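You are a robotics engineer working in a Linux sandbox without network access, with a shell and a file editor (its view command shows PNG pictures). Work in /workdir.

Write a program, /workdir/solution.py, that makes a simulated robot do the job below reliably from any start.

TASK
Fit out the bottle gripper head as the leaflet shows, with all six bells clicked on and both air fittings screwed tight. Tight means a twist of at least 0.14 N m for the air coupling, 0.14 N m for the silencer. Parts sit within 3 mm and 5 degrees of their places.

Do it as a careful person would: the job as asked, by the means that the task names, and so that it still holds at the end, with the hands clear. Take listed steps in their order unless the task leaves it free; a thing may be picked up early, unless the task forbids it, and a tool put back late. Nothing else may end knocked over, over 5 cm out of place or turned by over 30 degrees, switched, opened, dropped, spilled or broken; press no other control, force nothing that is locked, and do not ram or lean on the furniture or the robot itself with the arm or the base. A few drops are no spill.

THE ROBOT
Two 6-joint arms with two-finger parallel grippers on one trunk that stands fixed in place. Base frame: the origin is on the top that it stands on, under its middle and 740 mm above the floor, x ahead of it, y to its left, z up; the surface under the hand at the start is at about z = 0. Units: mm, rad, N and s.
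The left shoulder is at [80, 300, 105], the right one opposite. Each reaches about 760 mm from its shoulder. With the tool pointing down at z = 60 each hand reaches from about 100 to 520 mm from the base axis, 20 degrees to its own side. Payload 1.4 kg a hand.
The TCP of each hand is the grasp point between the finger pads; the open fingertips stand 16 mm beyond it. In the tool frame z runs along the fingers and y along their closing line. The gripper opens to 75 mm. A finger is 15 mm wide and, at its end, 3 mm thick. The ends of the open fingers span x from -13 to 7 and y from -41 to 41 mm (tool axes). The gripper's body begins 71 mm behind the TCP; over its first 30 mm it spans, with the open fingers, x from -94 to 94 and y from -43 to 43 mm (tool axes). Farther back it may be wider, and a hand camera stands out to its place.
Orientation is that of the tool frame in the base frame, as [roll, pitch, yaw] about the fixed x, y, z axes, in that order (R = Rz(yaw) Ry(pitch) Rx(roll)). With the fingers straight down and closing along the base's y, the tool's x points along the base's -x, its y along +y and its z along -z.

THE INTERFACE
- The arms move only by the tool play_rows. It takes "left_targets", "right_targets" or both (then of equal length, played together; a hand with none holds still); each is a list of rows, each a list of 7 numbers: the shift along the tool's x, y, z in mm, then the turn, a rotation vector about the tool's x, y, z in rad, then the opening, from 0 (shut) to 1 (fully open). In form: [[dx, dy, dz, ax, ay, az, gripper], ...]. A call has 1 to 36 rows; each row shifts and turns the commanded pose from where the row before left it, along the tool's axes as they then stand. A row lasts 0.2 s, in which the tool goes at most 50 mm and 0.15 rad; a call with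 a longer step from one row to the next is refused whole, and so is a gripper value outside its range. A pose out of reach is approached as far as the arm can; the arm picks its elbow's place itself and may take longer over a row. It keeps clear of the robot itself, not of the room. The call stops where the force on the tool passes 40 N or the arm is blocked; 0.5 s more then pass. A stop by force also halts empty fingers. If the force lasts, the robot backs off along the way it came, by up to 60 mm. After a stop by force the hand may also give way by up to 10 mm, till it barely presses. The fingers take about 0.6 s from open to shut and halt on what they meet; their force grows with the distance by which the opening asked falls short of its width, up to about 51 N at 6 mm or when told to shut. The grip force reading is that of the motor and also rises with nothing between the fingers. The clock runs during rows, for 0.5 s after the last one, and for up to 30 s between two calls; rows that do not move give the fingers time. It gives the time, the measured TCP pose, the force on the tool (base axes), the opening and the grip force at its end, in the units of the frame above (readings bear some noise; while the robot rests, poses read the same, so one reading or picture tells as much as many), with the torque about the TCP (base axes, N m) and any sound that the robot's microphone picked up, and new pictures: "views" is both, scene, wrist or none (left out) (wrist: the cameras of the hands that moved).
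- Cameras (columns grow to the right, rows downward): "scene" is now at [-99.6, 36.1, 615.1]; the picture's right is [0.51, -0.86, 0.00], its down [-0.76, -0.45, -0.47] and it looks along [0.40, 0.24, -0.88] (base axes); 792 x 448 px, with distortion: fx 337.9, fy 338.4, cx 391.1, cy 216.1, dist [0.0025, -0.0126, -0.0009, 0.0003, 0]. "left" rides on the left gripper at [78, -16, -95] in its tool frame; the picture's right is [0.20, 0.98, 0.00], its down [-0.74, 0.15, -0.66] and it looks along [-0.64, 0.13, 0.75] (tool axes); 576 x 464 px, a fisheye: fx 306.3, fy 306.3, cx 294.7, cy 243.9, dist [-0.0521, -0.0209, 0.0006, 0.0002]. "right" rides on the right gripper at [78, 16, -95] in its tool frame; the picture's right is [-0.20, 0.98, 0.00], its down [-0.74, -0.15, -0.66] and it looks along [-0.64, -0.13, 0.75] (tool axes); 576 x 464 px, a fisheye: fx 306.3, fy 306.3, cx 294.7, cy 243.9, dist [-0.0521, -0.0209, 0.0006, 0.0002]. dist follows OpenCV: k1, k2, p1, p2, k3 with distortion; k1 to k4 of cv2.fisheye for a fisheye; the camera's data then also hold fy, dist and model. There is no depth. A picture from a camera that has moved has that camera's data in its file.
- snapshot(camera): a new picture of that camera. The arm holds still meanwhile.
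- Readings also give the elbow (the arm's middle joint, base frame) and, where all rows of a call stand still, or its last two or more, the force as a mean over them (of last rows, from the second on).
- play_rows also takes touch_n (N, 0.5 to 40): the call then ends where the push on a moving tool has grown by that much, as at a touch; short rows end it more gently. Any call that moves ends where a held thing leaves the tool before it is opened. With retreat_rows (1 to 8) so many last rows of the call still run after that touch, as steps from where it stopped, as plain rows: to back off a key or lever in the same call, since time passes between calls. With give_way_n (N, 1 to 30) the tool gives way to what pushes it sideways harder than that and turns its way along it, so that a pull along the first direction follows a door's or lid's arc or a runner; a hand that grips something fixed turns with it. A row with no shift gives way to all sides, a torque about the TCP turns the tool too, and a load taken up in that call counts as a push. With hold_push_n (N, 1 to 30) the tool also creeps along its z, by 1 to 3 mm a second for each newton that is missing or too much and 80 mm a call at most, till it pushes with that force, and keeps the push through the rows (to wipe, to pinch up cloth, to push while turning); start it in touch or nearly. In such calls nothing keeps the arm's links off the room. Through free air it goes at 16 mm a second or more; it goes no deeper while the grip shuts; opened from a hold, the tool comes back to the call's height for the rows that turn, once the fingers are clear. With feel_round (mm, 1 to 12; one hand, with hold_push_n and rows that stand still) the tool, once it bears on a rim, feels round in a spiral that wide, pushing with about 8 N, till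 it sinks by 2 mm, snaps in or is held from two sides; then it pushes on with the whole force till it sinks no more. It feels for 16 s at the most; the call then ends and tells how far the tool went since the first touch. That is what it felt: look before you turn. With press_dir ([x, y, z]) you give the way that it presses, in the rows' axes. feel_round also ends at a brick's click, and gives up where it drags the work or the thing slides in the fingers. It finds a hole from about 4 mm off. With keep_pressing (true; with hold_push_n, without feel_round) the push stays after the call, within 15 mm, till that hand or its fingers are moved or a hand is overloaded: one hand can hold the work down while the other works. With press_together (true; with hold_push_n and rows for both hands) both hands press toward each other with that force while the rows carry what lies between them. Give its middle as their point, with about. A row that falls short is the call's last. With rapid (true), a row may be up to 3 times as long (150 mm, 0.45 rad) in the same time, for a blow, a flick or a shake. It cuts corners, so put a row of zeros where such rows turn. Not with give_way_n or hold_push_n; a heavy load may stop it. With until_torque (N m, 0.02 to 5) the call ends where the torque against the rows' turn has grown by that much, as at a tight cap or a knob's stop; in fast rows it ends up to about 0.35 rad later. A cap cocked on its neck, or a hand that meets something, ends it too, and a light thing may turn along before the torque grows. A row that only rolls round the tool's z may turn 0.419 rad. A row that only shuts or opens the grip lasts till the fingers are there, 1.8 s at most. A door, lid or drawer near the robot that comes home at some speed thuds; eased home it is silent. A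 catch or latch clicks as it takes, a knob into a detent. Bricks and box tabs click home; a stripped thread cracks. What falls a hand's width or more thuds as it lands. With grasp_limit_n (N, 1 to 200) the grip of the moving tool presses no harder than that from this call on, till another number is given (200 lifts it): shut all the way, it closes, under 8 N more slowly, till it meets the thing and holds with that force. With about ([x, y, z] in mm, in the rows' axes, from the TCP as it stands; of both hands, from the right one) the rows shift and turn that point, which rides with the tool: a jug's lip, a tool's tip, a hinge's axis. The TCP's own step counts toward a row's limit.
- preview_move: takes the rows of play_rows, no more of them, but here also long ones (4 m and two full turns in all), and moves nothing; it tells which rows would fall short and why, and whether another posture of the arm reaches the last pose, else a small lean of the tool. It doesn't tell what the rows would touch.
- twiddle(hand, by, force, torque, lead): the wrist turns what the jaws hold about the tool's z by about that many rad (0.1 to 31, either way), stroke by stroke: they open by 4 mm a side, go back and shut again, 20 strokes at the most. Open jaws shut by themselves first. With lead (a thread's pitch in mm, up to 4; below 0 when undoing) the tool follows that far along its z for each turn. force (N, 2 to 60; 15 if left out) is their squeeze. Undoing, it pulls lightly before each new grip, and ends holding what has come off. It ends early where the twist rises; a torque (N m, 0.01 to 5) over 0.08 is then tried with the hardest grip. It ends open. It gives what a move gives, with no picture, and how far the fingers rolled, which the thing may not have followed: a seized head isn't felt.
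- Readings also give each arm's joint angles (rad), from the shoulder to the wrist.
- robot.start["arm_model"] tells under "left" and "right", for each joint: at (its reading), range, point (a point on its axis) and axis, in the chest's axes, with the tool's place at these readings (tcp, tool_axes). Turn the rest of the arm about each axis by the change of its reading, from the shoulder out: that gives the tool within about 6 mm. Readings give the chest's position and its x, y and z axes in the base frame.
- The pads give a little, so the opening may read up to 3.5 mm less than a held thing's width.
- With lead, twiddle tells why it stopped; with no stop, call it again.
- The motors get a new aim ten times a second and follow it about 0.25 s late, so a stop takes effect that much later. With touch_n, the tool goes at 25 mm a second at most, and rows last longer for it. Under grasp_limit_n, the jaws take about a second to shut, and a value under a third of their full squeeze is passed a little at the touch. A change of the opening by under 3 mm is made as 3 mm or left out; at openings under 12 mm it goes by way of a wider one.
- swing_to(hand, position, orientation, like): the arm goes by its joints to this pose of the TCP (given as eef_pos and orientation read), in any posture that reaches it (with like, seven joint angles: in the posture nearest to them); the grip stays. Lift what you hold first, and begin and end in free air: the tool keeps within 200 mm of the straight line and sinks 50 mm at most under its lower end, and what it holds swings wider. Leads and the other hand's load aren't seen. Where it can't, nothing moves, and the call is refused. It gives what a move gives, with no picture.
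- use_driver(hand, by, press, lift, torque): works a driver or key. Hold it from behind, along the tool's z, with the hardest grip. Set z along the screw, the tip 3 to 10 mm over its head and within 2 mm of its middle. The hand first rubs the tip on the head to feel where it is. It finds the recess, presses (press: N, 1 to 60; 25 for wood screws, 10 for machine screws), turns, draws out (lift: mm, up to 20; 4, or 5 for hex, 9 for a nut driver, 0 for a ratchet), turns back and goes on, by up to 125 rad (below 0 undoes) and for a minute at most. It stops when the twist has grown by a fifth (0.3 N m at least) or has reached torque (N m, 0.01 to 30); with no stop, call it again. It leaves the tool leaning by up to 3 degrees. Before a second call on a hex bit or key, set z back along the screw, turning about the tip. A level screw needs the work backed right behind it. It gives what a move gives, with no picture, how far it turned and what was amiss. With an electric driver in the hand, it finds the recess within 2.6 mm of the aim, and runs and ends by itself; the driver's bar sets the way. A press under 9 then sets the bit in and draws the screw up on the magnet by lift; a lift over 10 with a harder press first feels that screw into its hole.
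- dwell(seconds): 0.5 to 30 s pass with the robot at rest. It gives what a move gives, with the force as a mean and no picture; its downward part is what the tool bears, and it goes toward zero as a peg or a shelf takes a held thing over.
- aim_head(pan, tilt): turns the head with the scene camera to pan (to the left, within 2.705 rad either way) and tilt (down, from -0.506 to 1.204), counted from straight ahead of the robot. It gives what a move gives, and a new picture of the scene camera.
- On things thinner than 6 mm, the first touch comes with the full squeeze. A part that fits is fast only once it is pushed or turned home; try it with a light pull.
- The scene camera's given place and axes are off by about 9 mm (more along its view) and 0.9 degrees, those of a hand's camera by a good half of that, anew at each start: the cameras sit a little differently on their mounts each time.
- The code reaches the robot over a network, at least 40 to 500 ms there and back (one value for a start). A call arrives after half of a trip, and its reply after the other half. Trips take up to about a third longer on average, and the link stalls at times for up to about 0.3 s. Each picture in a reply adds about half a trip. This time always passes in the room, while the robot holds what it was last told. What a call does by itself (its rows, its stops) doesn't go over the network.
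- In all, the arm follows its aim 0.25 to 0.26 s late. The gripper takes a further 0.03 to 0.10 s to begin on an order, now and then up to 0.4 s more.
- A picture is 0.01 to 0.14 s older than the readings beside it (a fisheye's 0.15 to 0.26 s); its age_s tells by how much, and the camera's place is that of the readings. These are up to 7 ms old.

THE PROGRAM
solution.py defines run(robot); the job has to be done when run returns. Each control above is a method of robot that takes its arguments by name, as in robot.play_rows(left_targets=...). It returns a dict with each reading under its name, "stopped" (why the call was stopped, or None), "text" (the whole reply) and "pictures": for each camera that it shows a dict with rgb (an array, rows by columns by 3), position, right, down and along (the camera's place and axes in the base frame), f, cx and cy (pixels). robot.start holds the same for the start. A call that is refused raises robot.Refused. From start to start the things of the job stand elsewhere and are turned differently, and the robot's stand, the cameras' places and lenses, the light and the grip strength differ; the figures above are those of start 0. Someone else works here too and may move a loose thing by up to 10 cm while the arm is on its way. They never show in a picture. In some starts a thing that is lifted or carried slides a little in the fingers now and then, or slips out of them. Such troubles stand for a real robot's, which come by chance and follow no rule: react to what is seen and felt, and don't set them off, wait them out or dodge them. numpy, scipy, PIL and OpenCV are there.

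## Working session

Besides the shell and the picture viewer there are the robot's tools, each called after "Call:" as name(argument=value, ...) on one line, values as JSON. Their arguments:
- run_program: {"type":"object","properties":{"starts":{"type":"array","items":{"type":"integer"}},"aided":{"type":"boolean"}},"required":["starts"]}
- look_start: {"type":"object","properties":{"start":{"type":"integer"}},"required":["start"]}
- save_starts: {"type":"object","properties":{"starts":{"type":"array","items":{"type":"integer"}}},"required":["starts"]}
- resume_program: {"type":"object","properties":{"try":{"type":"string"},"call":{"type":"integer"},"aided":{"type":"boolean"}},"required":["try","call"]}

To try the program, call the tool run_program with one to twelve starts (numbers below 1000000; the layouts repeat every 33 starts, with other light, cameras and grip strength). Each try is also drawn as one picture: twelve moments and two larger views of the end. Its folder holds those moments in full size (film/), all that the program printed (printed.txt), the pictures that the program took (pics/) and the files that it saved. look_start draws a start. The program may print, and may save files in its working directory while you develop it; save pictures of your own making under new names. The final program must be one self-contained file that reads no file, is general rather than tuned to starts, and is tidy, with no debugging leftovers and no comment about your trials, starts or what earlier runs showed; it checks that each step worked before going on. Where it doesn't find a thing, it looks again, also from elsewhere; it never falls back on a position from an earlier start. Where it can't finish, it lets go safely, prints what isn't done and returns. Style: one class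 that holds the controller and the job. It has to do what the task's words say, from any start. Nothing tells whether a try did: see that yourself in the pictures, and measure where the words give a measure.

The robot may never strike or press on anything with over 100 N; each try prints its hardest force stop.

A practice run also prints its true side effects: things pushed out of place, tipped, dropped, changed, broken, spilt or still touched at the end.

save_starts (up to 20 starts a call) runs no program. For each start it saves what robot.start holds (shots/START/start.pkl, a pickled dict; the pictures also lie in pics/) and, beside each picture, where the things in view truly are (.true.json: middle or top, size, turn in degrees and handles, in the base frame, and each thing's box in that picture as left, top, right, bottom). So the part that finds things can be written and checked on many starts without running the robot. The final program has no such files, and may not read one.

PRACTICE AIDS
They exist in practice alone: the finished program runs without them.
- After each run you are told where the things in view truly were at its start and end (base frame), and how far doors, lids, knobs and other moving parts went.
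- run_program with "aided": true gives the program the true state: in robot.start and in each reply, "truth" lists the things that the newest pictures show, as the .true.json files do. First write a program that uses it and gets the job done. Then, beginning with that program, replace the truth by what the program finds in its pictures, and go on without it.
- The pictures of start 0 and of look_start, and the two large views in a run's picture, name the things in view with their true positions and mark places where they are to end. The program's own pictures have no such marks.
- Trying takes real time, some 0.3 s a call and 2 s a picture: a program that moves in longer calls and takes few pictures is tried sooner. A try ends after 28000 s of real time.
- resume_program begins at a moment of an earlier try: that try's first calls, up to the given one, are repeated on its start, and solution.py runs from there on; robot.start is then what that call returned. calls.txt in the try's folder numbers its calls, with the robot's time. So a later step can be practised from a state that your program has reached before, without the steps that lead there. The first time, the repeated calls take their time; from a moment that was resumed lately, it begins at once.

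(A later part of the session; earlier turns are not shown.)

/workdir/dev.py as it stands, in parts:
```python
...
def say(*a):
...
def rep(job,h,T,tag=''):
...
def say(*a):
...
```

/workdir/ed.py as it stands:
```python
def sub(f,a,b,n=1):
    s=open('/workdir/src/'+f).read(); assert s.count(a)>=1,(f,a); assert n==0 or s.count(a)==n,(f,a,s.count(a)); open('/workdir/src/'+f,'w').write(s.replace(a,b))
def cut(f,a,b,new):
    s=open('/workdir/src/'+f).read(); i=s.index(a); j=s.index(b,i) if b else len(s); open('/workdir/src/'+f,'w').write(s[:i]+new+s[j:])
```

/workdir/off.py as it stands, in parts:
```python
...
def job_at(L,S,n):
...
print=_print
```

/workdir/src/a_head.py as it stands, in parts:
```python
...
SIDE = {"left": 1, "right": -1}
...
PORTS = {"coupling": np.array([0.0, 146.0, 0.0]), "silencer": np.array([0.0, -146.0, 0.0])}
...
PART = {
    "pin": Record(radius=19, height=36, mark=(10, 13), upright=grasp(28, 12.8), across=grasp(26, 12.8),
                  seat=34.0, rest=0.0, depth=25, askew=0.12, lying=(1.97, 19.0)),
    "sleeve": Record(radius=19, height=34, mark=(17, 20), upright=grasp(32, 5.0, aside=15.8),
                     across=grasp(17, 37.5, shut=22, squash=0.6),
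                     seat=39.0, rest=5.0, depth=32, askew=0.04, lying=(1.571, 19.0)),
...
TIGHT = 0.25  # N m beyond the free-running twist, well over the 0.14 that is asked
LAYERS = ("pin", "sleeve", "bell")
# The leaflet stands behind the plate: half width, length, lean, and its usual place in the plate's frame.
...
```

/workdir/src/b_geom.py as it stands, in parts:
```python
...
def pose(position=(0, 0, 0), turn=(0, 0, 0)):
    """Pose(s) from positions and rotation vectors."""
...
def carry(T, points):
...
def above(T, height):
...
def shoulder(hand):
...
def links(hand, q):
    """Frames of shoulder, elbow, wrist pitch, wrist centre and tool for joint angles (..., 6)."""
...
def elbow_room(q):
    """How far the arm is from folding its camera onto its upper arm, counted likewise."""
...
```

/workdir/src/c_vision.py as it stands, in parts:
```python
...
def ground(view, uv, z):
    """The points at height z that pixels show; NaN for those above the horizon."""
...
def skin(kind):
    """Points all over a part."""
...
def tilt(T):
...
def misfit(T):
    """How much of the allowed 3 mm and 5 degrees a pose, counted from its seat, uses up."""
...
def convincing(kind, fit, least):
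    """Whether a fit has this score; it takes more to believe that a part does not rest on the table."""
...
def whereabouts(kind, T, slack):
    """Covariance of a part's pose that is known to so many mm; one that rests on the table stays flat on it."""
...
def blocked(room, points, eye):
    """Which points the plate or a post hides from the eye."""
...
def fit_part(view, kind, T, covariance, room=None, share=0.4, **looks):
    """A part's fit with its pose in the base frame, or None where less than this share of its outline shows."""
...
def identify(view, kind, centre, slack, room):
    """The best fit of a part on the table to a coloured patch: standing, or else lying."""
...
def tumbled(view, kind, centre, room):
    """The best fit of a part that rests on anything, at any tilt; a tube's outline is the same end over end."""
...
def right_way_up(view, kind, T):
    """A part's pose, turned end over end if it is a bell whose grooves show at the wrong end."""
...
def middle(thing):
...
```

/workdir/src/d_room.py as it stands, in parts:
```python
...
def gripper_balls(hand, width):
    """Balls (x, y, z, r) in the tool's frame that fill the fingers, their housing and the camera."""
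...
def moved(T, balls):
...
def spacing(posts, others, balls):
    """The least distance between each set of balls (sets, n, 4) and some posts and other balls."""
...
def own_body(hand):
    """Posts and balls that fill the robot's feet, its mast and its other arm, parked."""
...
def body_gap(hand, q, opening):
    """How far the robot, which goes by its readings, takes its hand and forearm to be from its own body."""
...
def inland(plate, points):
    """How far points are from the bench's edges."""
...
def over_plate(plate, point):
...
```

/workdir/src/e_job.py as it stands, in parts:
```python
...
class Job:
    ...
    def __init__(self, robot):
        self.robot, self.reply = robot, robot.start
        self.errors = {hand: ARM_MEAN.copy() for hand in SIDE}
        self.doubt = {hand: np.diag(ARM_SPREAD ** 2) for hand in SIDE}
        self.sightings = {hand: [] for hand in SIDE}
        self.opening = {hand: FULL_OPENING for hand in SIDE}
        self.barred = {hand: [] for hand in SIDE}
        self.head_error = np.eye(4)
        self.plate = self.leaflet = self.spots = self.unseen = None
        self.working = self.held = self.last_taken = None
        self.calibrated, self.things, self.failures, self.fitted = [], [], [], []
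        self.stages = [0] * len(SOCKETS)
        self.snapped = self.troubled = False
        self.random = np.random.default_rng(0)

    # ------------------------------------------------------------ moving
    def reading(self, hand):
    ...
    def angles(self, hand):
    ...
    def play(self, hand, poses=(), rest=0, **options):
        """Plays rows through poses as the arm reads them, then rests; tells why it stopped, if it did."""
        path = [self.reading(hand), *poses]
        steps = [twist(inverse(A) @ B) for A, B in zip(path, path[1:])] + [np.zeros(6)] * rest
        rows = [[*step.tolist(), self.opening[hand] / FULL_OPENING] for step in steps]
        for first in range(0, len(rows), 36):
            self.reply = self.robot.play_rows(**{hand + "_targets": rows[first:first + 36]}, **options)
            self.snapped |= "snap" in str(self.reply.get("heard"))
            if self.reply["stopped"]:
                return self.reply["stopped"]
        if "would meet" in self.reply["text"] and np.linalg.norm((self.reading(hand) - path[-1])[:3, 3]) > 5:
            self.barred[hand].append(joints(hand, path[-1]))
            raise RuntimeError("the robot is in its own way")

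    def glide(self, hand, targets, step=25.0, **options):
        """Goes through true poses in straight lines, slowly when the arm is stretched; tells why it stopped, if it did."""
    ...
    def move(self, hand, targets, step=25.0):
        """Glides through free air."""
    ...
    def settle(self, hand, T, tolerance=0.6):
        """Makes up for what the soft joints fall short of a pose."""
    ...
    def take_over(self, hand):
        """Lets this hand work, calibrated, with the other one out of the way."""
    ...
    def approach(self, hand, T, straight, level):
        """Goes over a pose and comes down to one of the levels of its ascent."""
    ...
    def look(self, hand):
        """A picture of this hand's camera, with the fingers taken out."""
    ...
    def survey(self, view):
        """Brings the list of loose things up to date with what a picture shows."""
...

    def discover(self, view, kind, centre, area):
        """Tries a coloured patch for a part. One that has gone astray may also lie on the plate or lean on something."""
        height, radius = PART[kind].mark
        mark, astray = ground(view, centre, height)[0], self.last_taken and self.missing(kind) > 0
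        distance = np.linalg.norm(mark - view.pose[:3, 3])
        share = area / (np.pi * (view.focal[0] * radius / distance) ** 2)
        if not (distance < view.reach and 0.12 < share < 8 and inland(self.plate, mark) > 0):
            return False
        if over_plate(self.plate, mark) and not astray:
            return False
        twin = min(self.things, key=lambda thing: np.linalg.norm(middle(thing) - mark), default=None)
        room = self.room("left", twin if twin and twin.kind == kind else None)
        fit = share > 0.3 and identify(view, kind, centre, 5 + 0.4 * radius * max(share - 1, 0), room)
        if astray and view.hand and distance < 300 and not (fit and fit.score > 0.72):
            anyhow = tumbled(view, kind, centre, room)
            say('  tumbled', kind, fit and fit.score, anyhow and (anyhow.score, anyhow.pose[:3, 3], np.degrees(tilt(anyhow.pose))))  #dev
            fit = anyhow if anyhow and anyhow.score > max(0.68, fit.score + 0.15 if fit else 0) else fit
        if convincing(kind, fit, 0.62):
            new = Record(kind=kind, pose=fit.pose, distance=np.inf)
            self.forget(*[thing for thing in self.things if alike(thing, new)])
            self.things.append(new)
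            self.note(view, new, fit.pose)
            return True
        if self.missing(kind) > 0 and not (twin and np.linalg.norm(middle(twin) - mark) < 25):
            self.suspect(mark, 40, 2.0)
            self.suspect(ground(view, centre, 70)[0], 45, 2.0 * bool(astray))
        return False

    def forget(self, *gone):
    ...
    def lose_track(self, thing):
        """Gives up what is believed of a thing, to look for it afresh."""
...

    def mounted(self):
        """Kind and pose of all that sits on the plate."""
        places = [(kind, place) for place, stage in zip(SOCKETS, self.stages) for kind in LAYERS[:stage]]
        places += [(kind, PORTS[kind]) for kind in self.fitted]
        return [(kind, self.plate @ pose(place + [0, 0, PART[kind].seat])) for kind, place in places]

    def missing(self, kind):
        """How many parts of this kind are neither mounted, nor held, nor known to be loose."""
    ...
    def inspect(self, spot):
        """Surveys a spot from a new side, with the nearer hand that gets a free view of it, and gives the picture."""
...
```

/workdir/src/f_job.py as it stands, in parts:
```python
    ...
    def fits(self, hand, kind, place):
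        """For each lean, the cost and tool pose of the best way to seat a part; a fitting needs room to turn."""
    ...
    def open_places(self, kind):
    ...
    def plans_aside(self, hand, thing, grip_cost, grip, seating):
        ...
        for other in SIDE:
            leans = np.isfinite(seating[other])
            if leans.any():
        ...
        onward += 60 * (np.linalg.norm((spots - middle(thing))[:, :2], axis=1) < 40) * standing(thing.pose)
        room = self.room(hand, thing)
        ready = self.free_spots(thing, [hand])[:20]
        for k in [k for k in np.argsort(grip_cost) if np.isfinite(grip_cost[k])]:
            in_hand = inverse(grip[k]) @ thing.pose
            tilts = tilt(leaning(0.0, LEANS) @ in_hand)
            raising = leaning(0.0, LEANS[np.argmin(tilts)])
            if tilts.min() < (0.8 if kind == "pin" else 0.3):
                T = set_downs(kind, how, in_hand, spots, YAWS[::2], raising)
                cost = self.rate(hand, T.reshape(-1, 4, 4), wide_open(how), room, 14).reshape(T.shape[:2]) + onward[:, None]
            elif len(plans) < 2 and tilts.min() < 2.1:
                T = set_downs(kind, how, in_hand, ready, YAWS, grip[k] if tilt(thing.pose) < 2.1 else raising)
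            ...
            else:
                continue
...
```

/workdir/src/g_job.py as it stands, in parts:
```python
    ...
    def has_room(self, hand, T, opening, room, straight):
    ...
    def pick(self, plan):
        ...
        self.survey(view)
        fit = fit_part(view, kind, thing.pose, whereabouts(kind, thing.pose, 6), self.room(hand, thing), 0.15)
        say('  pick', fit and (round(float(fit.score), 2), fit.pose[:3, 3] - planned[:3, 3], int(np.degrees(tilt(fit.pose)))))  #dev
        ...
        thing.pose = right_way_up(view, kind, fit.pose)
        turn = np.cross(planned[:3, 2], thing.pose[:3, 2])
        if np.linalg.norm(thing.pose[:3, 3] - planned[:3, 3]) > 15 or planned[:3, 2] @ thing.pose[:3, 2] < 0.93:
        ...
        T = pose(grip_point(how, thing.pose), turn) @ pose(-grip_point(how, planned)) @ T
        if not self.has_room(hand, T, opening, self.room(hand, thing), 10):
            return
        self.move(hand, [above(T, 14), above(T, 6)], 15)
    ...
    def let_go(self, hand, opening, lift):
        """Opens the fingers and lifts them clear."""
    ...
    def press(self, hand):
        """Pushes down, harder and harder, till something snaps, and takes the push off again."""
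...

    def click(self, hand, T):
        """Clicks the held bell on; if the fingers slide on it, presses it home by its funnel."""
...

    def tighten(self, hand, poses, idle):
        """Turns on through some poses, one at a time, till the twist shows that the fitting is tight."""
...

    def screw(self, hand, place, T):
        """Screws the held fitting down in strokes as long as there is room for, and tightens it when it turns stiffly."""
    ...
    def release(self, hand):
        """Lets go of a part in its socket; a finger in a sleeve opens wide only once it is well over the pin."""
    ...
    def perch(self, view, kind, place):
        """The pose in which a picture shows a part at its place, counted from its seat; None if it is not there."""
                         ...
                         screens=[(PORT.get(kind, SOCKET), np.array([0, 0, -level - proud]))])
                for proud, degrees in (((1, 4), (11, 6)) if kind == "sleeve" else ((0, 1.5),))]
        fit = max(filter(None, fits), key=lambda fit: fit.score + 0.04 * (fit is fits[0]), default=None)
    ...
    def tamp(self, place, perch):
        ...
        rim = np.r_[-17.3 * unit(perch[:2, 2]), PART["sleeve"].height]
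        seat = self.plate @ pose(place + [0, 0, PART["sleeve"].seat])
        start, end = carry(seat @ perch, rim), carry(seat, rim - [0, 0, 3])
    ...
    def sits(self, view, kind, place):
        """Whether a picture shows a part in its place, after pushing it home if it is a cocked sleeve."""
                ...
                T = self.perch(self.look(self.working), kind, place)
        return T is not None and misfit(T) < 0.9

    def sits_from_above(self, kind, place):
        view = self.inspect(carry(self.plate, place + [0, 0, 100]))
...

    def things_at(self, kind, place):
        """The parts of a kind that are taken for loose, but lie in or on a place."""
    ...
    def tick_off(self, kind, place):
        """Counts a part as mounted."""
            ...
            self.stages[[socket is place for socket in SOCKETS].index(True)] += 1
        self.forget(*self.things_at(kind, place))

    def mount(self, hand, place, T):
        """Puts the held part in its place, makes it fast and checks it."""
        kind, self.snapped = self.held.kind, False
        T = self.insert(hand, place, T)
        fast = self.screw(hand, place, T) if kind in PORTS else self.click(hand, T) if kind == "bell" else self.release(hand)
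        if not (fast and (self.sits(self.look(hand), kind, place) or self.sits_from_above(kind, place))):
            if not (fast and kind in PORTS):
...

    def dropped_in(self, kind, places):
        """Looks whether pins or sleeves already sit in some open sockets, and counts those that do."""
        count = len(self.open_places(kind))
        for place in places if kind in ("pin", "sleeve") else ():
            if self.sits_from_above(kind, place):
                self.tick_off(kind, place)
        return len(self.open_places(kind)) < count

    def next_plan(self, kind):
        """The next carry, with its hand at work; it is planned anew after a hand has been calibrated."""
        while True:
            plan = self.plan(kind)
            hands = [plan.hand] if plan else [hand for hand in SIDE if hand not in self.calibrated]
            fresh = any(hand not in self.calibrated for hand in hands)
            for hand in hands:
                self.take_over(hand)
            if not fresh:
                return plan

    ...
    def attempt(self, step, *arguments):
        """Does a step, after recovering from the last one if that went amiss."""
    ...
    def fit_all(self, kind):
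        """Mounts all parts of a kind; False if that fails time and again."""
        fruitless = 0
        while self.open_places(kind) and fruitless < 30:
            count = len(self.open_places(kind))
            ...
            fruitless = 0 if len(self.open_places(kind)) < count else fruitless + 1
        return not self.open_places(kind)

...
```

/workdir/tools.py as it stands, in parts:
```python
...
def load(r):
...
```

```bash
cd /workdir; cat > /tmp/b7.py <<'EOF'
exec(open('/workdir/off.py').read())
L,S=load('024_start46')
for n in 119,151,163,175,187:
    t=L[n][2]['text']; i=t.find('would meet'); job=job_at(L,S,n); q=job.angles('right'); b=job.barred
    jb=job_at(L,S,min(k for k in S if k>n)).barred['right'][-1]
    print(n,t[max(i-120,0):i+100].replace('\n',' '),'\n  now',q,body_gap('right',q[None],30),'goal',jb,body_gap('right',jb[None],30),links('right',jb)[-1][:3,3],elbow_room(jb)*150)
print(job.errors['right'][:9]*np.r_[[57.3]*6,1,1,1])
for r,ns in (('41',(393,394,395)),('46',(368,369,370)),('47',(420,421,422))):
    L,S=load('024_start'+r); print([L[n][2].get('heard') for n in ns])
EOF
python3 /tmp/b7.py; awk -F'[][]' '$2>=187 && $2<=215' runs/024_start46/say.txt | cut -c1-120 | head -5; grep -h 'sits (' runs/024_start{36,39,42,43,44,48}/say.txt | sed 's/.*array(\[//; s/\].*//' | awk -F, '{printf "%.1f\n",$3}' | sort -n | uniq -c | paste -s | tr -s ' \t' ' '; rm -f v/a.png; python3 mm.py 3 "(0,600,250,750)" 024_start38:660 024_start37:815 024_start37:796r; awk -F'[][]' '$2>=733 && $2<=816' runs/024_start37/say.txt | sed 's/np.float64//g; s/array//g' | grep -v search | cut -c1-130 | head -20
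```

```text
119 27] right_elbow: [47.1, -242.1, 357.0] right hand out of reach, approached as far as the arm can: row 3 (row 3: the arm would meet the robot's body; short by 6.0 mm and 0.0 rad) right joints allow a turn about the tool's 
  now [-1.34 -0.31  2.43  1.16  1.5   0.53] [34.58] goal [-1.34 -0.3   2.45  1.13  1.5   0.53] [34.75] [ 117.86 -399.19   42.87] 38.88268860007409
151 63] right_elbow: [23.0, -199.0, 336.0] right hand out of reach, approached as far as the arm can: row 1 (row 1: the arm would meet the robot's body; short by 5.0 mm and 0.0 rad) right joints allow a turn about the tool's 
  now [-1.22 -0.5   2.51  1.1   1.59  0.66] [29.17] goal [-1.22 -0.5   2.54  1.07  1.6   0.66] [28.77] [ 120.06 -398.82   38.57] 39.60493210023512
163 53] right_elbow: [57.0, -204.9, 342.9] right hand out of reach, approached as far as the arm can: row 2 (row 2: the arm would meet the robot's body; short by 5.0 mm and 0.0 rad) right joints allow a turn about the tool's 
  now [-1.54 -0.45  2.45  1.24  1.45  0.85] [26.05] goal [-1.54 -0.42  2.52  1.14  1.45  0.85] [25.93] [ 115.3  -400.41   42.06] 68.82512460048716
175 53] right_elbow: [65.1, -347.0, 368.1] right hand out of reach, approached as far as the arm can: row 3 (row 3: the arm would meet the robot's body; short by 9.0 mm and 0.0 rad) right joints allow a turn about the tool's 
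  now [-1.47  0.1   2.26  1.33  1.38  0.35] [58.71] goal [-1.47  0.15  2.29  1.25  1.39  0.35] [54.05] [ 115.7  -400.16   38.43] 38.39647545818044
187 47] right_elbow: [59.0, -326.8, 369.0] right hand out of reach, approached as far as the arm can: row 2 (row 2: the arm would meet the robot's body; short by 9.0 mm and 0.0 rad) right joints allow a turn about the tool's 
  now [-1.62  0.03  2.3   1.35  1.31  0.45] [53.4] goal [-1.62  0.09  2.36  1.22  1.32  0.45] [50.47] [ 113.94 -400.03   38.41] 44.7718975840415
[ -0.01   0.26  -0.29   1.83  -0.52  -2.58 -11.68  -2.13  -2.3 ]
[None, None, None]
[None, None, None]
[None, None, None]
[187] !! Trying again: the robot is in its own way
[195] pin right cost 30.9 [ 106. -392.   -0.] 0 -> [ 173. -615.   34.] lean 35 w 12.8 t 373.0
[198]   pick (0.99, array([-0.75,  0.67,  2.27]), 0)
[201]   grip 12.6 50.0 [-0.02 -0.44  0.36]
[206]   held [1.0, 1.0] [-0.69  0.06 -0.45 -0.   -0.19 -0.  ]
 1 -1.1 1 -0.9 1 -0.8 1 -0.6 1 -0.5 6 -0.4 6 -0.3 4 -0.2 3 -0.1 2 -0.0 5 0.0 9 0.1 10 0.2 9 0.3 9 0.4 3 0.5 5 0.6 2 0.7 5 0.8 1 1.0
[733]   DROPPED silencer [ 312. -170.  158.] [ -10. -128.  158.]
[733] !! Trying again: a swing was stopped: injected drop
[742]   tumbled silencer None ((0.9833333333333333), ([ 319.31, -150.02,   47.36]), (90.20215201884142))
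[742] silencer right cost 6.9 [ 319. -150.   47.] 90 -> [ 392. -415.   25.] lean 23 w 48 t 1622.8
[745]   pick None
[745] silencer right cost 6.9 [ 319. -150.   47.] 90 -> [ 393. -415.   25.] lean 22 w 48 t 1634.0
[749]   pick None
[753]   tumbled silencer None ((0.8461538461538461), ([ 320.93, -150.93,   50.57]), (91.24537419130138))
[753] silencer right cost 5.7 [ 321. -151.   51.] 91 -> [ 391. -414.   24.] lean 25 w 48 t 1654.5
[756]   pick None
[760]   tumbled silencer None None
[783]   tumbled silencer False ((0.3333333333333333), ([580.24, -62.89, 107.27]), (144.46731217607726))
[797] silencer no plan, missing 1
[797] pin []
[797] sleeve []
[797] bell []
[797] coupling []
[797] silencer []
[813]   tumbled silencer None ((0.5714285714285714), ([316.2 , -92.88,  77.34]), (147.2659004488226))
[815]   tumbled silencer None ((0.8787878787878788), ([313.64, -98.4 ,  80.22]), (153.667547364909))Traceback (most recent call last):
  File "/workdir/mm.py", line 8, in <module>
    im=cv2.imread(f) if os.path.exists(f) and not raw else cv2.resize(pic(L,n)['rgb'][:,:,::-1],None,fx=2,fy=2,interpolation=cv2.INTER_CUBIC)
                                                                      ~~~^^^^^
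  File "/workdir/tools.py", line 11, in pic
    p=dict(list(L[n][2]['pictures'].values())[0]); p['rgb']=cv2.imread(p['file'])[:,:,::-1].copy(); return p
           ~~~~~~~~~~~~~~~~~~~~~~~~~~~~~~~~~~^^^
IndexError: list index out of range
```

```bash
cd /workdir; cat > /tmp/b7.py <<'EOF'
exec(open('/workdir/off.py').read())
import glob,os
def fg(hand,q,w):
    b=moved(links(hand,q[None])[-1],gripper_balls(hand,w)[:-25]); return spacing(*own_body(hand),b)[0]
L,S=load('024_start46')
for n in 119,151,163,175,187,200,201:
    job=job_at(L,S,n); q=job.angles('right'); print(n,job.reading('right')[:3,3],'%.1f'%fg('right',q,L[n][2]['right_width']),body_gap('right',q[None],30), 'would meet' in L[n][2]['text'])
# all other calls with small finger gaps
for d in sorted(glob.glob('runs/02[1234]_*')):
    L,S=load(os.path.basename(d)); o=[]
    for n in L:
        r=L[n][2]
        for h in SIDE:
            if h+'_targets' in L[n][1]:
                p=np.array(r[h+'_eef_pos'])
                if p[2]<100 and min(np.hypot(*(p-shoulder(h))[:2]),np.hypot(*p[:2]))<150:
                    q=np.delete(r[h+'_joint angles'],2); g=fg(h,q,r[h+'_width'])
                    if g<32: o.append((round(float(g)),n,'X' if 'would meet' in r['text'] else '',round(float(body_gap(h,q[None],30)[0]))))
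    if o: print(d,sorted(o)[:7])
EOF
python3 /tmp/b7.py;  rm -f v/a.png; python3 mm.py 3 "(0,600,250,750)" 024_start38:660 024_start37:742 024_start37:745r 024_start37:749r 024_start37:756r 024_start37:815
```

```text
119 [ 117.8 -399.5   49.3] 26.3 [34.58] True
151 [ 120.9 -398.8   44.2] 22.3 [29.17] True
163 [ 116.7 -400.7   65. ] 33.8 [26.05] True
175 [ 116.9 -398.6   57.5] 33.8 [58.71] True
187 [ 116.1 -398.5   67.4] 41.6 [53.4] True
200 [ 117.3 -399.5   32.6] 11.5 [48.71] False
201 [ 117.3 -399.4   32.6] 17.4 [48.43] False
runs/021_start13 [(21, 109, 'X', 30), (21, 110, 'X', 30), (21, 111, 'X', 30), (21, 112, 'X', 30), (23, 108, '', 29), (26, 113, '', 29)]
runs/021_start16 [(23, 79, '', 28), (24, 78, '', 29), (31, 80, '', 28)]
runs/021_start17 [(24, 88, '', 22), (25, 87, '', 21), (29, 89, '', 22)]
runs/021_start3 [(29, 418, '', 43), (29, 419, '', 43)]
runs/021_start9 [(22, 359, '', 40), (25, 358, '', 42), (30, 360, '', 40)]
runs/022_start17 [(23, 88, '', 21), (25, 87, '', 21), (29, 89, '', 21), (31, 202, '', 32)]
runs/022_start20 [(31, 131, '', 18), (31, 132, '', 18)]
runs/022_start24 [(25, 523, '', 29), (25, 524, '', 29), (27, 526, '', 30), (28, 525, '', 32)]
runs/022_start29 [(17, 153, '', 2), (20, 137, '', 1), (20, 138, '', 1), (20, 146, '', 10), (20, 151, 'X', 1), (20, 152, '', 1), (22, 126, '', 10)]
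runs/022_start30 [(15, 482, '', 11), (16, 490, '', 24), (16, 491, '', 23), (18, 478, '', 11), (18, 479, '', 10), (19, 480, 'X', 11), (19, 481, '', 11)]
runs/022_start7 [(21, 503, '', 23), (23, 499, '', 23), (23, 500, '', 23), (23, 501, 'X', 23), (23, 502, '', 23), (25, 493, '', 17), (26, 489, '', 17)]
runs/023_start35 [(18, 85, '', 24), (19, 84, '', 28), (20, 82, '', 38), (21, 83, '', 39), (25, 86, '', 24), (28, 87, '', 33), (31, 103, '', 28)]
runs/023_start62 [(23, 669, '', 39), (23, 670, '', 39), (23, 671, '', 38), (27, 131, '', 15), (28, 132, '', 16), (28, 137, '', 11), (29, 129, '', 18)]
runs/023_start64 [(24, 524, '', 41), (26, 519, '', 37), (26, 520, '', 37), (27, 523, '', 35), (28, 521, 'X', 36), (28, 522, '', 36), (31, 529, '', 31)]
runs/024_start36 [(11, 546, '', 44), (11, 547, '', 42), (13, 548, '', 41), (16, 549, '', 47)]
runs/024_start39 [(31, 111, '', 39)]
runs/024_start43 [(30, 263, '', 29), (31, 721, '', 50)]
runs/024_start44 [(30, 322, '', 41)]
runs/024_start46 [(12, 200, '', 48), (18, 199, '', 49), (18, 201, '', 48), (20, 153, '', 29), (22, 151, 'X', 29), (22, 152, '', 29), (23, 150, '', 29)]
```

View /workdir/v/a.png

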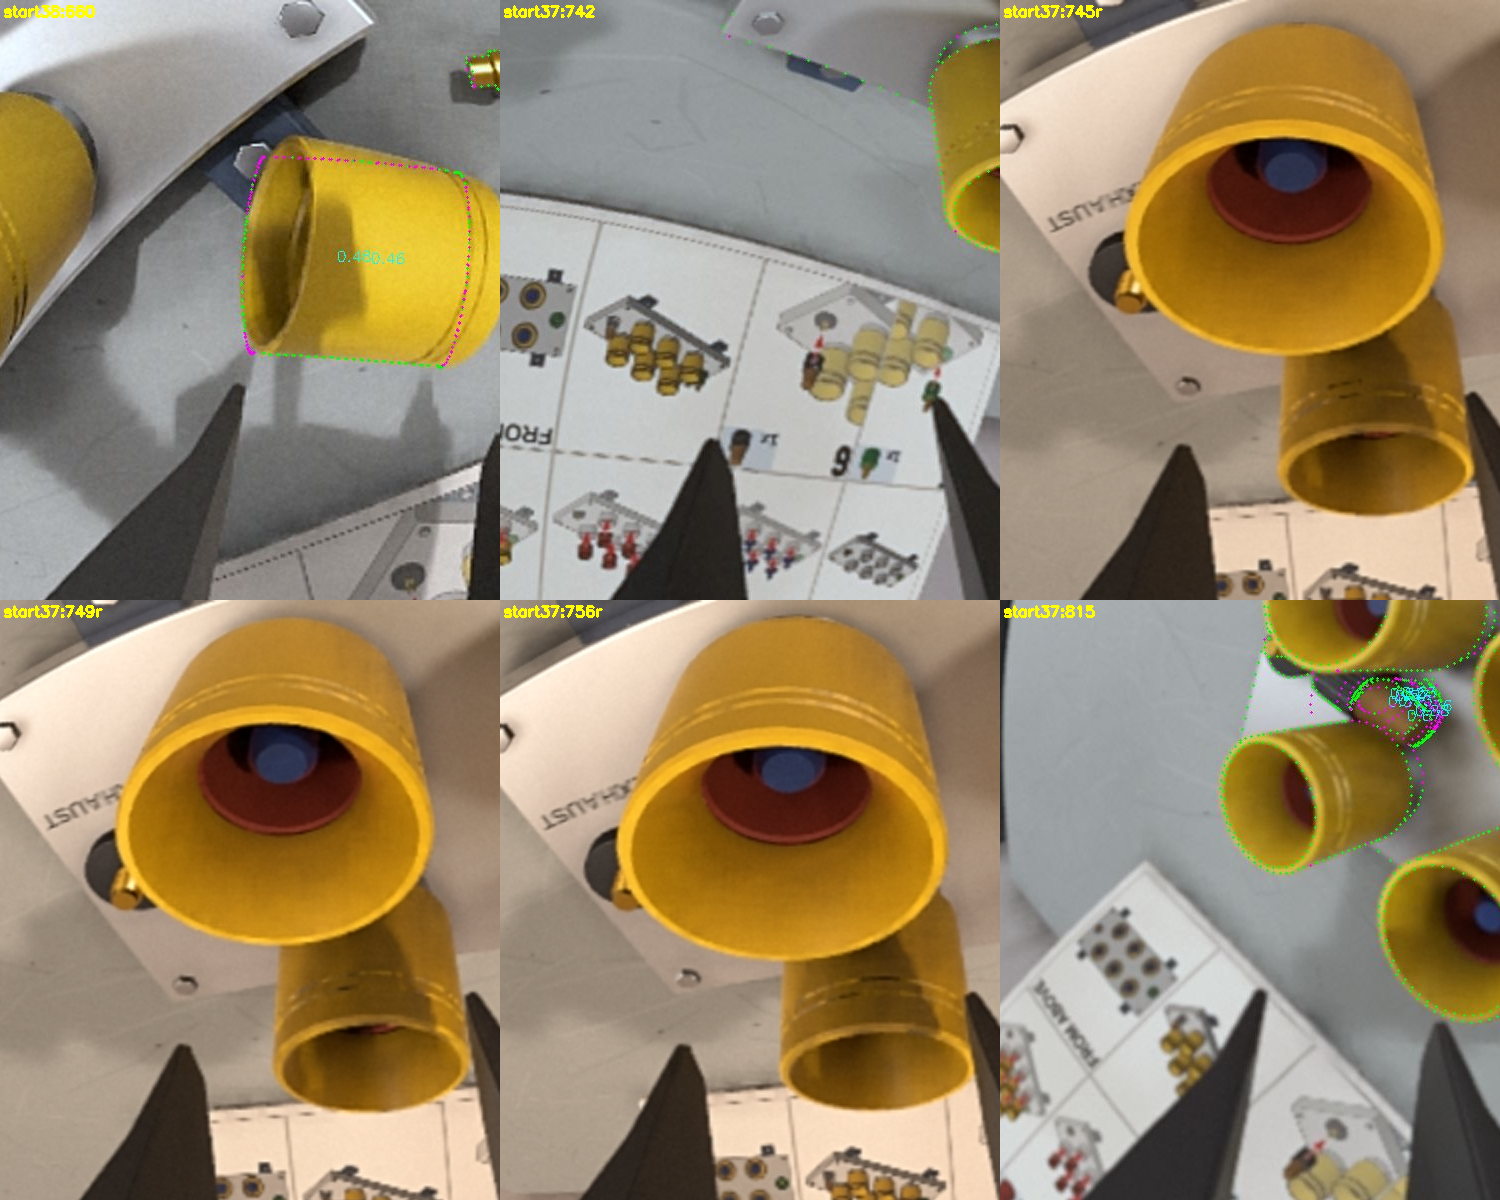

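```bash
cd /workdir; cat > /tmp/e.py <<'EOF'
from ed import *
cut('e_job.py','    def discover(','        if convincing(kind, fit, 0.62)','''    def discover(self, view, kind, centre, area):
        """Tries a coloured patch for a part. One that has gone astray may also lie on the plate or lean on
        something, and takes a close look."""
        height, radius = PART[kind].mark
        mark, astray = ground(view, centre, height)[0], bool(self.last_taken) and self.missing(kind) > 0
        distance = np.linalg.norm(mark - view.pose[:3, 3])
        share = area / (np.pi * (view.focal[0] * radius / distance) ** 2)
        if not (distance < view.reach and 0.12 < share < 8 and inland(self.plate, mark) > 0):
            return False
        if over_plate(self.plate, mark) and not astray:
            return False
        twin = min(self.things, key=lambda thing: np.linalg.norm(middle(thing) - mark), default=None)
        room, fit = self.room("left", twin if twin and twin.kind == kind else None), None
        if share > 0.3 and (view.hand or not self.last_taken):
            fit = identify(view, kind, centre, 5 + 0.4 * radius * max(share - 1, 0), room)
        if astray and view.hand and distance < 330 and not (fit and fit.score > 0.72):
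            anyhow = tumbled(view, kind, centre, room)
            say('  tumbled', kind, fit and round(float(fit.score), 2), anyhow and (round(float(anyhow.score), 2), anyhow.pose[:3, 3].round(), int(np.degrees(tilt(anyhow.pose)))))  #dev
            fit = anyhow if anyhow and anyhow.score > max(0.68, fit.score + 0.15 if fit else 0) else fit
''')
sub('e_job.py','45, 2.0 * bool(astray))','45, 2.0 * astray)')
cut('g_job.py','''        fit = fit_part(view, kind, thing.pose, whereabouts(kind, thing.pose, 6), self.room(hand, thing), 0.15)''','''        turn = np.cross(planned''','''        room = self.room(hand, thing)
        fit = fit_part(view, kind, thing.pose, whereabouts(kind, thing.pose, 6), room, 0.15)
        say('  pick', fit and (round(float(fit.score), 2), fit.pose[:3, 3] - planned[:3, 3], int(np.degrees(tilt(fit.pose)))))  #dev
        if convincing(kind, fit, 0.55):
            thing.pose = right_way_up(view, kind, fit.pose)
        elif thing.distance > 330 or blocked(room, carry(thing.pose, skin(kind)), view.pose[:3, 3]).mean() < 0.7:
            self.lose_track(thing)
            self.survey(view)
            return
''')
sub('g_job.py','if not self.has_room(hand, T, opening, self.room(hand, thing), 10):\n            return','if not self.has_room(hand, T, opening, room, 10):\n            return')
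cut('g_job.py','    def click(','    def tighten','''    def press_funnel(self, place):
        """Presses the bell on a socket home, with both fingertips in its funnel."""
        ways = [(cost + 20 * (hand != self.working), hand, T) for hand in SIDE for cost, T in zip(*self.fits(hand, "bell", place))]
        cost, hand, T = min(ways, key=lambda way: way[0])
        if not np.isfinite(cost):
            raise RuntimeError("there is no room to press a bell home")
        self.take_over(hand)
        self.opening[hand], over = 36, above(T, 30)
        self.approach(hand, over, 5, 2)
        self.settle(hand, over, 1.2)
        self.glide(hand, [above(over, -30)], 5, touch_n=6)
        rep(self, hand, over, 'funnel')  #dev
        self.press(hand)
        self.move(hand, [above(over, 5)])

    def click(self, hand, place, T):
        """Clicks the held bell on; if the fingers slide on it, presses it home by its funnel."""
        self.held = None
        self.press(hand)
        self.let_go(hand, PART["bell"].upright.width + 10, PART["bell"].depth + 6 - self.height(hand, T))
        for _ in range(2):
            if not self.snapped:
                self.press_funnel(place)
        return self.snapped

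''')
sub('g_job.py','''        fast = self.screw(hand, place, T) if kind in PORTS else self.click(hand, T) if kind == "bell" else self.release(hand)
        if not (fast and (self.sits(self.look(hand), kind, place) or self.sits_from_above(kind, place))):''','''        fast = self.screw(hand, place, T) if kind in PORTS else self.click(hand, place, T) if kind == "bell" else self.release(hand)
        if not (fast and (self.sits(self.look(self.working), kind, place) or self.sits(self.inspect_place(place), kind, place))):''')
cut('g_job.py','    def sits_from_above','    def things_at','''    def inspect_place(self, place):
        return self.inspect(carry(self.plate, place + [0, 0, 100])) or self.look(self.working)

''')
cut('g_job.py','    def dropped_in','    def next_plan','''    def dropped_in(self, kind, places):
        """Looks whether parts have fallen into some open sockets, sees them home, and counts them."""
        count = len(self.open_places(kind))
        for place in places if kind in LAYERS else ():
            view = self.inspect_place(place)
            if kind == "bell":
                T = self.perch(view, kind, place)
                if T is None or tilt(right_way_up(view, kind, self.seat(kind, place) @ T)) > 0.1:
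                    continue
                self.forget(*self.things_at(kind, place))
                self.snapped = False
                self.press_funnel(place)
                view = self.look(self.working)
            if self.sits(view, kind, place):
                self.tick_off(kind, place)
        return len(self.open_places(kind)) < count

''')
sub('e_job.py','''    def mounted(self):''','''    def seat(self, kind, place):
        return self.plate @ pose(place + [0, 0, PART[kind].seat])

    def mounted(self):''')
sub('e_job.py','[(kind, self.plate @ pose(place + [0, 0, PART[kind].seat])) for kind, place in places]','[(kind, self.seat(kind, place)) for kind, place in places]')
sub('g_job.py','seat = self.plate @ pose(place + [0, 0, PART["sleeve"].seat])','seat = self.seat("sleeve", place)')
sub('g_job.py','(((1, 4), (11, 6)) if kind == "sleeve" else ((0, 1.5),))','(((1, 4), (11, 6)) if kind == "sleeve" else ((1, 1.5),))')
sub('g_job.py','''        return T is not None and misfit(T) < 0.9
''','''        return T is not None and misfit(T) < (0.55 if kind == "bell" and not self.snapped else 0.9)
''')
sub('g_job.py','''            self.barred = {hand: [] for hand in SIDE}
            return
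''','''            self.barred = {hand: [] for hand in SIDE}
            self.patience -= 5
            return
''')
cut('g_job.py','        fruitless = 0\n','        return not self.open_places(kind)','''        self.patience = PATIENCE
        while self.open_places(kind) and self.patience > 0:
            self.patience -= 1
            self.attempt(self.advance, kind)
''')
sub('g_job.py','''        self.forget(*self.things_at(kind, place))

    def mount''','''        self.forget(*self.things_at(kind, place))
        self.patience = PATIENCE

    def mount''')
sub('e_job.py','''        self.snapped = self.troubled = False
''','''        self.snapped = self.troubled = False
        self.patience = PATIENCE
''')
sub('a_head.py','''LAYERS = (''','''PATIENCE = 36  # steps without a part mounted, after which the job is given up
LAYERS = (''')
EOF
PYTHONPATH=. python3 /tmp/e.py; python3 build.py exp=x12.py cap=2400 most=14; grep -n "sits_from_above\|inspect_place\|def fits" src/*.py; sed -n '/def pick/,/def let_go/p' src/g_job.py
```

```text
src/f_job.py:47:    def fits(self, hand, kind, place):
src/g_job.py:295:    def inspect_place(self, place):
src/g_job.py:317:        if not (fast and (self.sits(self.look(self.working), kind, place) or self.sits(self.inspect_place(place), kind, place))):
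src/g_job.py:329:            view = self.inspect_place(place)
    def pick(self, plan):
        """Looks at a thing from close by and takes it, if it is about where the plan has it."""
        hand, thing, how, T, opening = plan.hand, plan.thing, plan.how, plan.grip, plan.opening
        kind, planned = thing.kind, thing.pose
        self.rise(hand)
        self.opening[hand] = opening
        self.approach(hand, T, 14, 3 if T[2, 3] < 45 else 4)
        view = self.look(hand)
        if over_plate(self.plate, middle(thing)):
            self.see_plate(view)
        self.survey(view)
        room = self.room(hand, thing)
        fit = fit_part(view, kind, thing.pose, whereabouts(kind, thing.pose, 6), room, 0.15)
        say('  pick', fit and (round(float(fit.score), 2), fit.pose[:3, 3] - planned[:3, 3], int(np.degrees(tilt(fit.pose)))))  #dev
        if convincing(kind, fit, 0.55):
            thing.pose = right_way_up(view, kind, fit.pose)
        elif thing.distance > 330 or blocked(room, carry(thing.pose, skin(kind)), view.pose[:3, 3]).mean() < 0.7:
            self.lose_track(thing)
            self.survey(view)
            return
        turn = np.cross(planned[:3, 2], thing.pose[:3, 2])
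        if np.linalg.norm(thing.pose[:3, 3] - planned[:3, 3]) > 15 or planned[:3, 2] @ thing.pose[:3, 2] < 0.93:
            return
        T = pose(grip_point(how, thing.pose), turn) @ pose(-grip_point(how, planned)) @ T
        if not self.has_room(hand, T, opening, room, 10):
            return
        self.move(hand, [above(T, 14), above(T, 6)], 15)
        self.move(hand, [T])
        self.settle(hand, T, 2.0)
        width = self.grip(hand, how.shut)
        say('  grip', width, self.reply[hand + '_finger_force'], twist(inverse(T) @ self.tool(hand))[:3])  #dev
        if not self.holding(hand) or abs(width - how.squash * how.width) > 4:
            raise RuntimeError(f"the fingers missed a {kind}")
        in_hand = inverse(self.tool(hand)) @ thing.pose
        in_hand = in_hand @ hinge(2, np.arctan2(-in_hand[1, 0], in_hand[1, 1]))
        in_hand[1, 3] -= (inverse(self.tool(hand)) @ T)[1, 3]
        self.held = self.last_taken = Record(kind=kind, pose=in_hand, how=how)
        self.forget(thing)
        T, away = self.tool(hand), out_from_under(self.plate, middle(thing), PART[kind].radius + 5)
        if away.any():
            self.move(hand, [above(T, 4), pose(away) @ above(T, 6)], 6)
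        self.move(hand, [pose(away) @ above(T, 14)])

    def let_go(self, hand, opening, lift):
```

```bash
cd /workdir && ls && wc -l src/*.py && cat build.py && cat x12.py x11.py
```

```text
build.py
calls.py
cams5.pkl
core.py
crop.py
dev.py
dump.py
e1.py
e2.py
e3.py
ed.py
fake.py
kin.py
lib0.py
mm.py
mont.py
off.py
p1.py
par5.pkl
pics
plates.pkl
q1.py
q2.py
q3.py
q4.py
q5.py
r1.py
r2.py
r3.py
r4.py
runs
s1.py
s2.py
s3.py
s4.py
s5.py
s6.py
selfcol.pkl
sh.sh
shots
solution.py
src
src_bak1
src_bak2
src_bak3
src_bak4
src_bak5
src_bak6
src_bak7
src_bak8
st.py
st2.py
start0
t1.py
t2.py
t3.py
t4.py
t5.py
t6.py
t7.py
t8.py
t9.py
tools.py
u1.py
u10.py
u2.py
u3.py
u4.py
u5.py
u6.py
u7.py
u8.py
u9.py
v
vis0.py
vis1.py
w1.py
w2.py
w3.py
x0.py
x1.py
x10.py
x11.py
x12.py
x2.py
x3.py
x4.py
x5.py
x6.py
x7.py
x8.py
x9.py
   132 src/a_head.py
   148 src/b_geom.py
   478 src/c_vision.py
   209 src/d_room.py
   482 src/e_job.py
   184 src/f_job.py
   443 src/g_job.py
     4 src/z_run.py
  2080 total
"""build.py [final] [exp=file] [from=run:call]"""
import sys,glob,pickle,zlib,base64
def build(args):
    src=''.join(open(f).read() for f in sorted(glob.glob('/workdir/src/*.py')))
    if 'final' in args: return ''.join(l for l in src.splitlines(True) if not l.rstrip().endswith('#dev'))
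    o=dict(a.split('=') for a in args if '=' in a); first,state=0,''
    if 'from' in o:
        r,c=o['from'].split(':'); first=int(c); S=pickle.load(open(glob.glob(f'/workdir/runs/{r}*/log.pkl')[0],'rb'))[1]
        if first not in S: print(sorted(S))
        state=base64.b64encode(zlib.compress(S[first])).decode()
    src+=f'\n_FIRST={first}\n_STATE={state!r}\n_OUT={o.get("out","")!r}\n_CAP={o.get("cap",3000)}\n_MOST={o.get("most",25)}\n'+open('/workdir/dev.py').read()
    if 'exp' in o: src+=open('/workdir/'+o['exp']).read()
    return src
if __name__=='__main__':
    s=build(sys.argv[1:]); compile(s,'solution.py','exec'); open('/workdir/solution.py','w').write(s)

_rng = np.random.default_rng(int(_tm.time() * 1e6) % 2 ** 31 + _os.getpid())
_pick, _play, _look = Job.pick, Job.play, Job.look
_DROP = [None]; _LEFT = {'pin': 0, 'sleeve': 0, 'bell': 0, 'coupling': 0, 'silencer': 0}
_LEFT.update([{'pin': 3, 'bell': 1}, {'sleeve': 3, 'coupling': 1}, {'bell': 3, 'silencer': 1}, {'pin': 1, 'sleeve': 1, 'bell': 1}][int(_rng.integers(4))])
def _pick2(self, plan):
    _pick(self, plan)
    _DROP[0] = True if self.held and _LEFT[self.held.kind] and plan.place is not None and (self.held.kind in PORTS or _rng.uniform() < 0.5) else None
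def _look2(self, hand):
    _DROP[0] = None
    return _look(self, hand)
def _play2(self, hand, poses=(), rest=0, **options):
    if _DROP[0] is not None and self.held and not options and len(poses):
        true = true_tool(hand, joints(hand, np.array(poses)), self.errors[hand])
        ks = [k for k in range(len(poses)) if over_plate(self.plate, true[k, :3, 3])]
        if ks:
            k, _DROP[0] = int(_rng.choice(ks)) + 1, None; _LEFT[self.held.kind] -= 1
            _play(self, hand, poses[:k]); keep = self.opening[hand]
            self.grip(hand, self.held.how.width + (9 if self.held.how.aside else 14)); self.play(hand, rest=2); self.grip(hand, keep)
            say('  DROPPED', self.held.kind, self.tool(hand)[:3, 3].round(), carry(inverse(self.plate), self.tool(hand)[:3, 3]).round())
            self.reply['stopped'] = 'injected drop'
            return 'injected drop'
    return _play(self, hand, poses, rest, **options)
Job.pick, Job.play, Job.look = _pick2, _play2, _look2

_rng = np.random.default_rng(int(_tm.time() * 1e6) % 2 ** 31)
_pick, _play, _look = Job.pick, Job.play, Job.look
_DROP = [None]
def _pick2(self, plan):
    ok = _pick(self, plan)
    _DROP[0] = int(_rng.integers(1, 21)) if self.held and _rng.uniform() < 0.2 else None
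    return ok
def _look2(self, hand):
    _DROP[0] = None
    return _look(self, hand)
def _play2(self, hand, poses=(), rest=0, **options):
    if _DROP[0] is not None and self.held and not options:
        if len(poses) >= _DROP[0]:
            k, _DROP[0] = _DROP[0], None
            _play(self, hand, poses[:k]); keep = self.opening[hand]
            self.grip(hand, self.held.how.width + (9 if self.held.how.aside else 14)); self.play(hand, rest=2); self.grip(hand, keep)
            say('  DROPPED', self.held.kind, self.tool(hand)[:3, 3].round(), 'over plate' if over_plate(self.plate, self.tool(hand)[:3, 3]) else '')
            self.reply['stopped'] = 'injected drop'
            return 'injected drop'
        _DROP[0] -= len(poses)
    return _play(self, hand, poses, rest, **options)
Job.pick, Job.play, Job.look = _pick2, _play2, _look2
```

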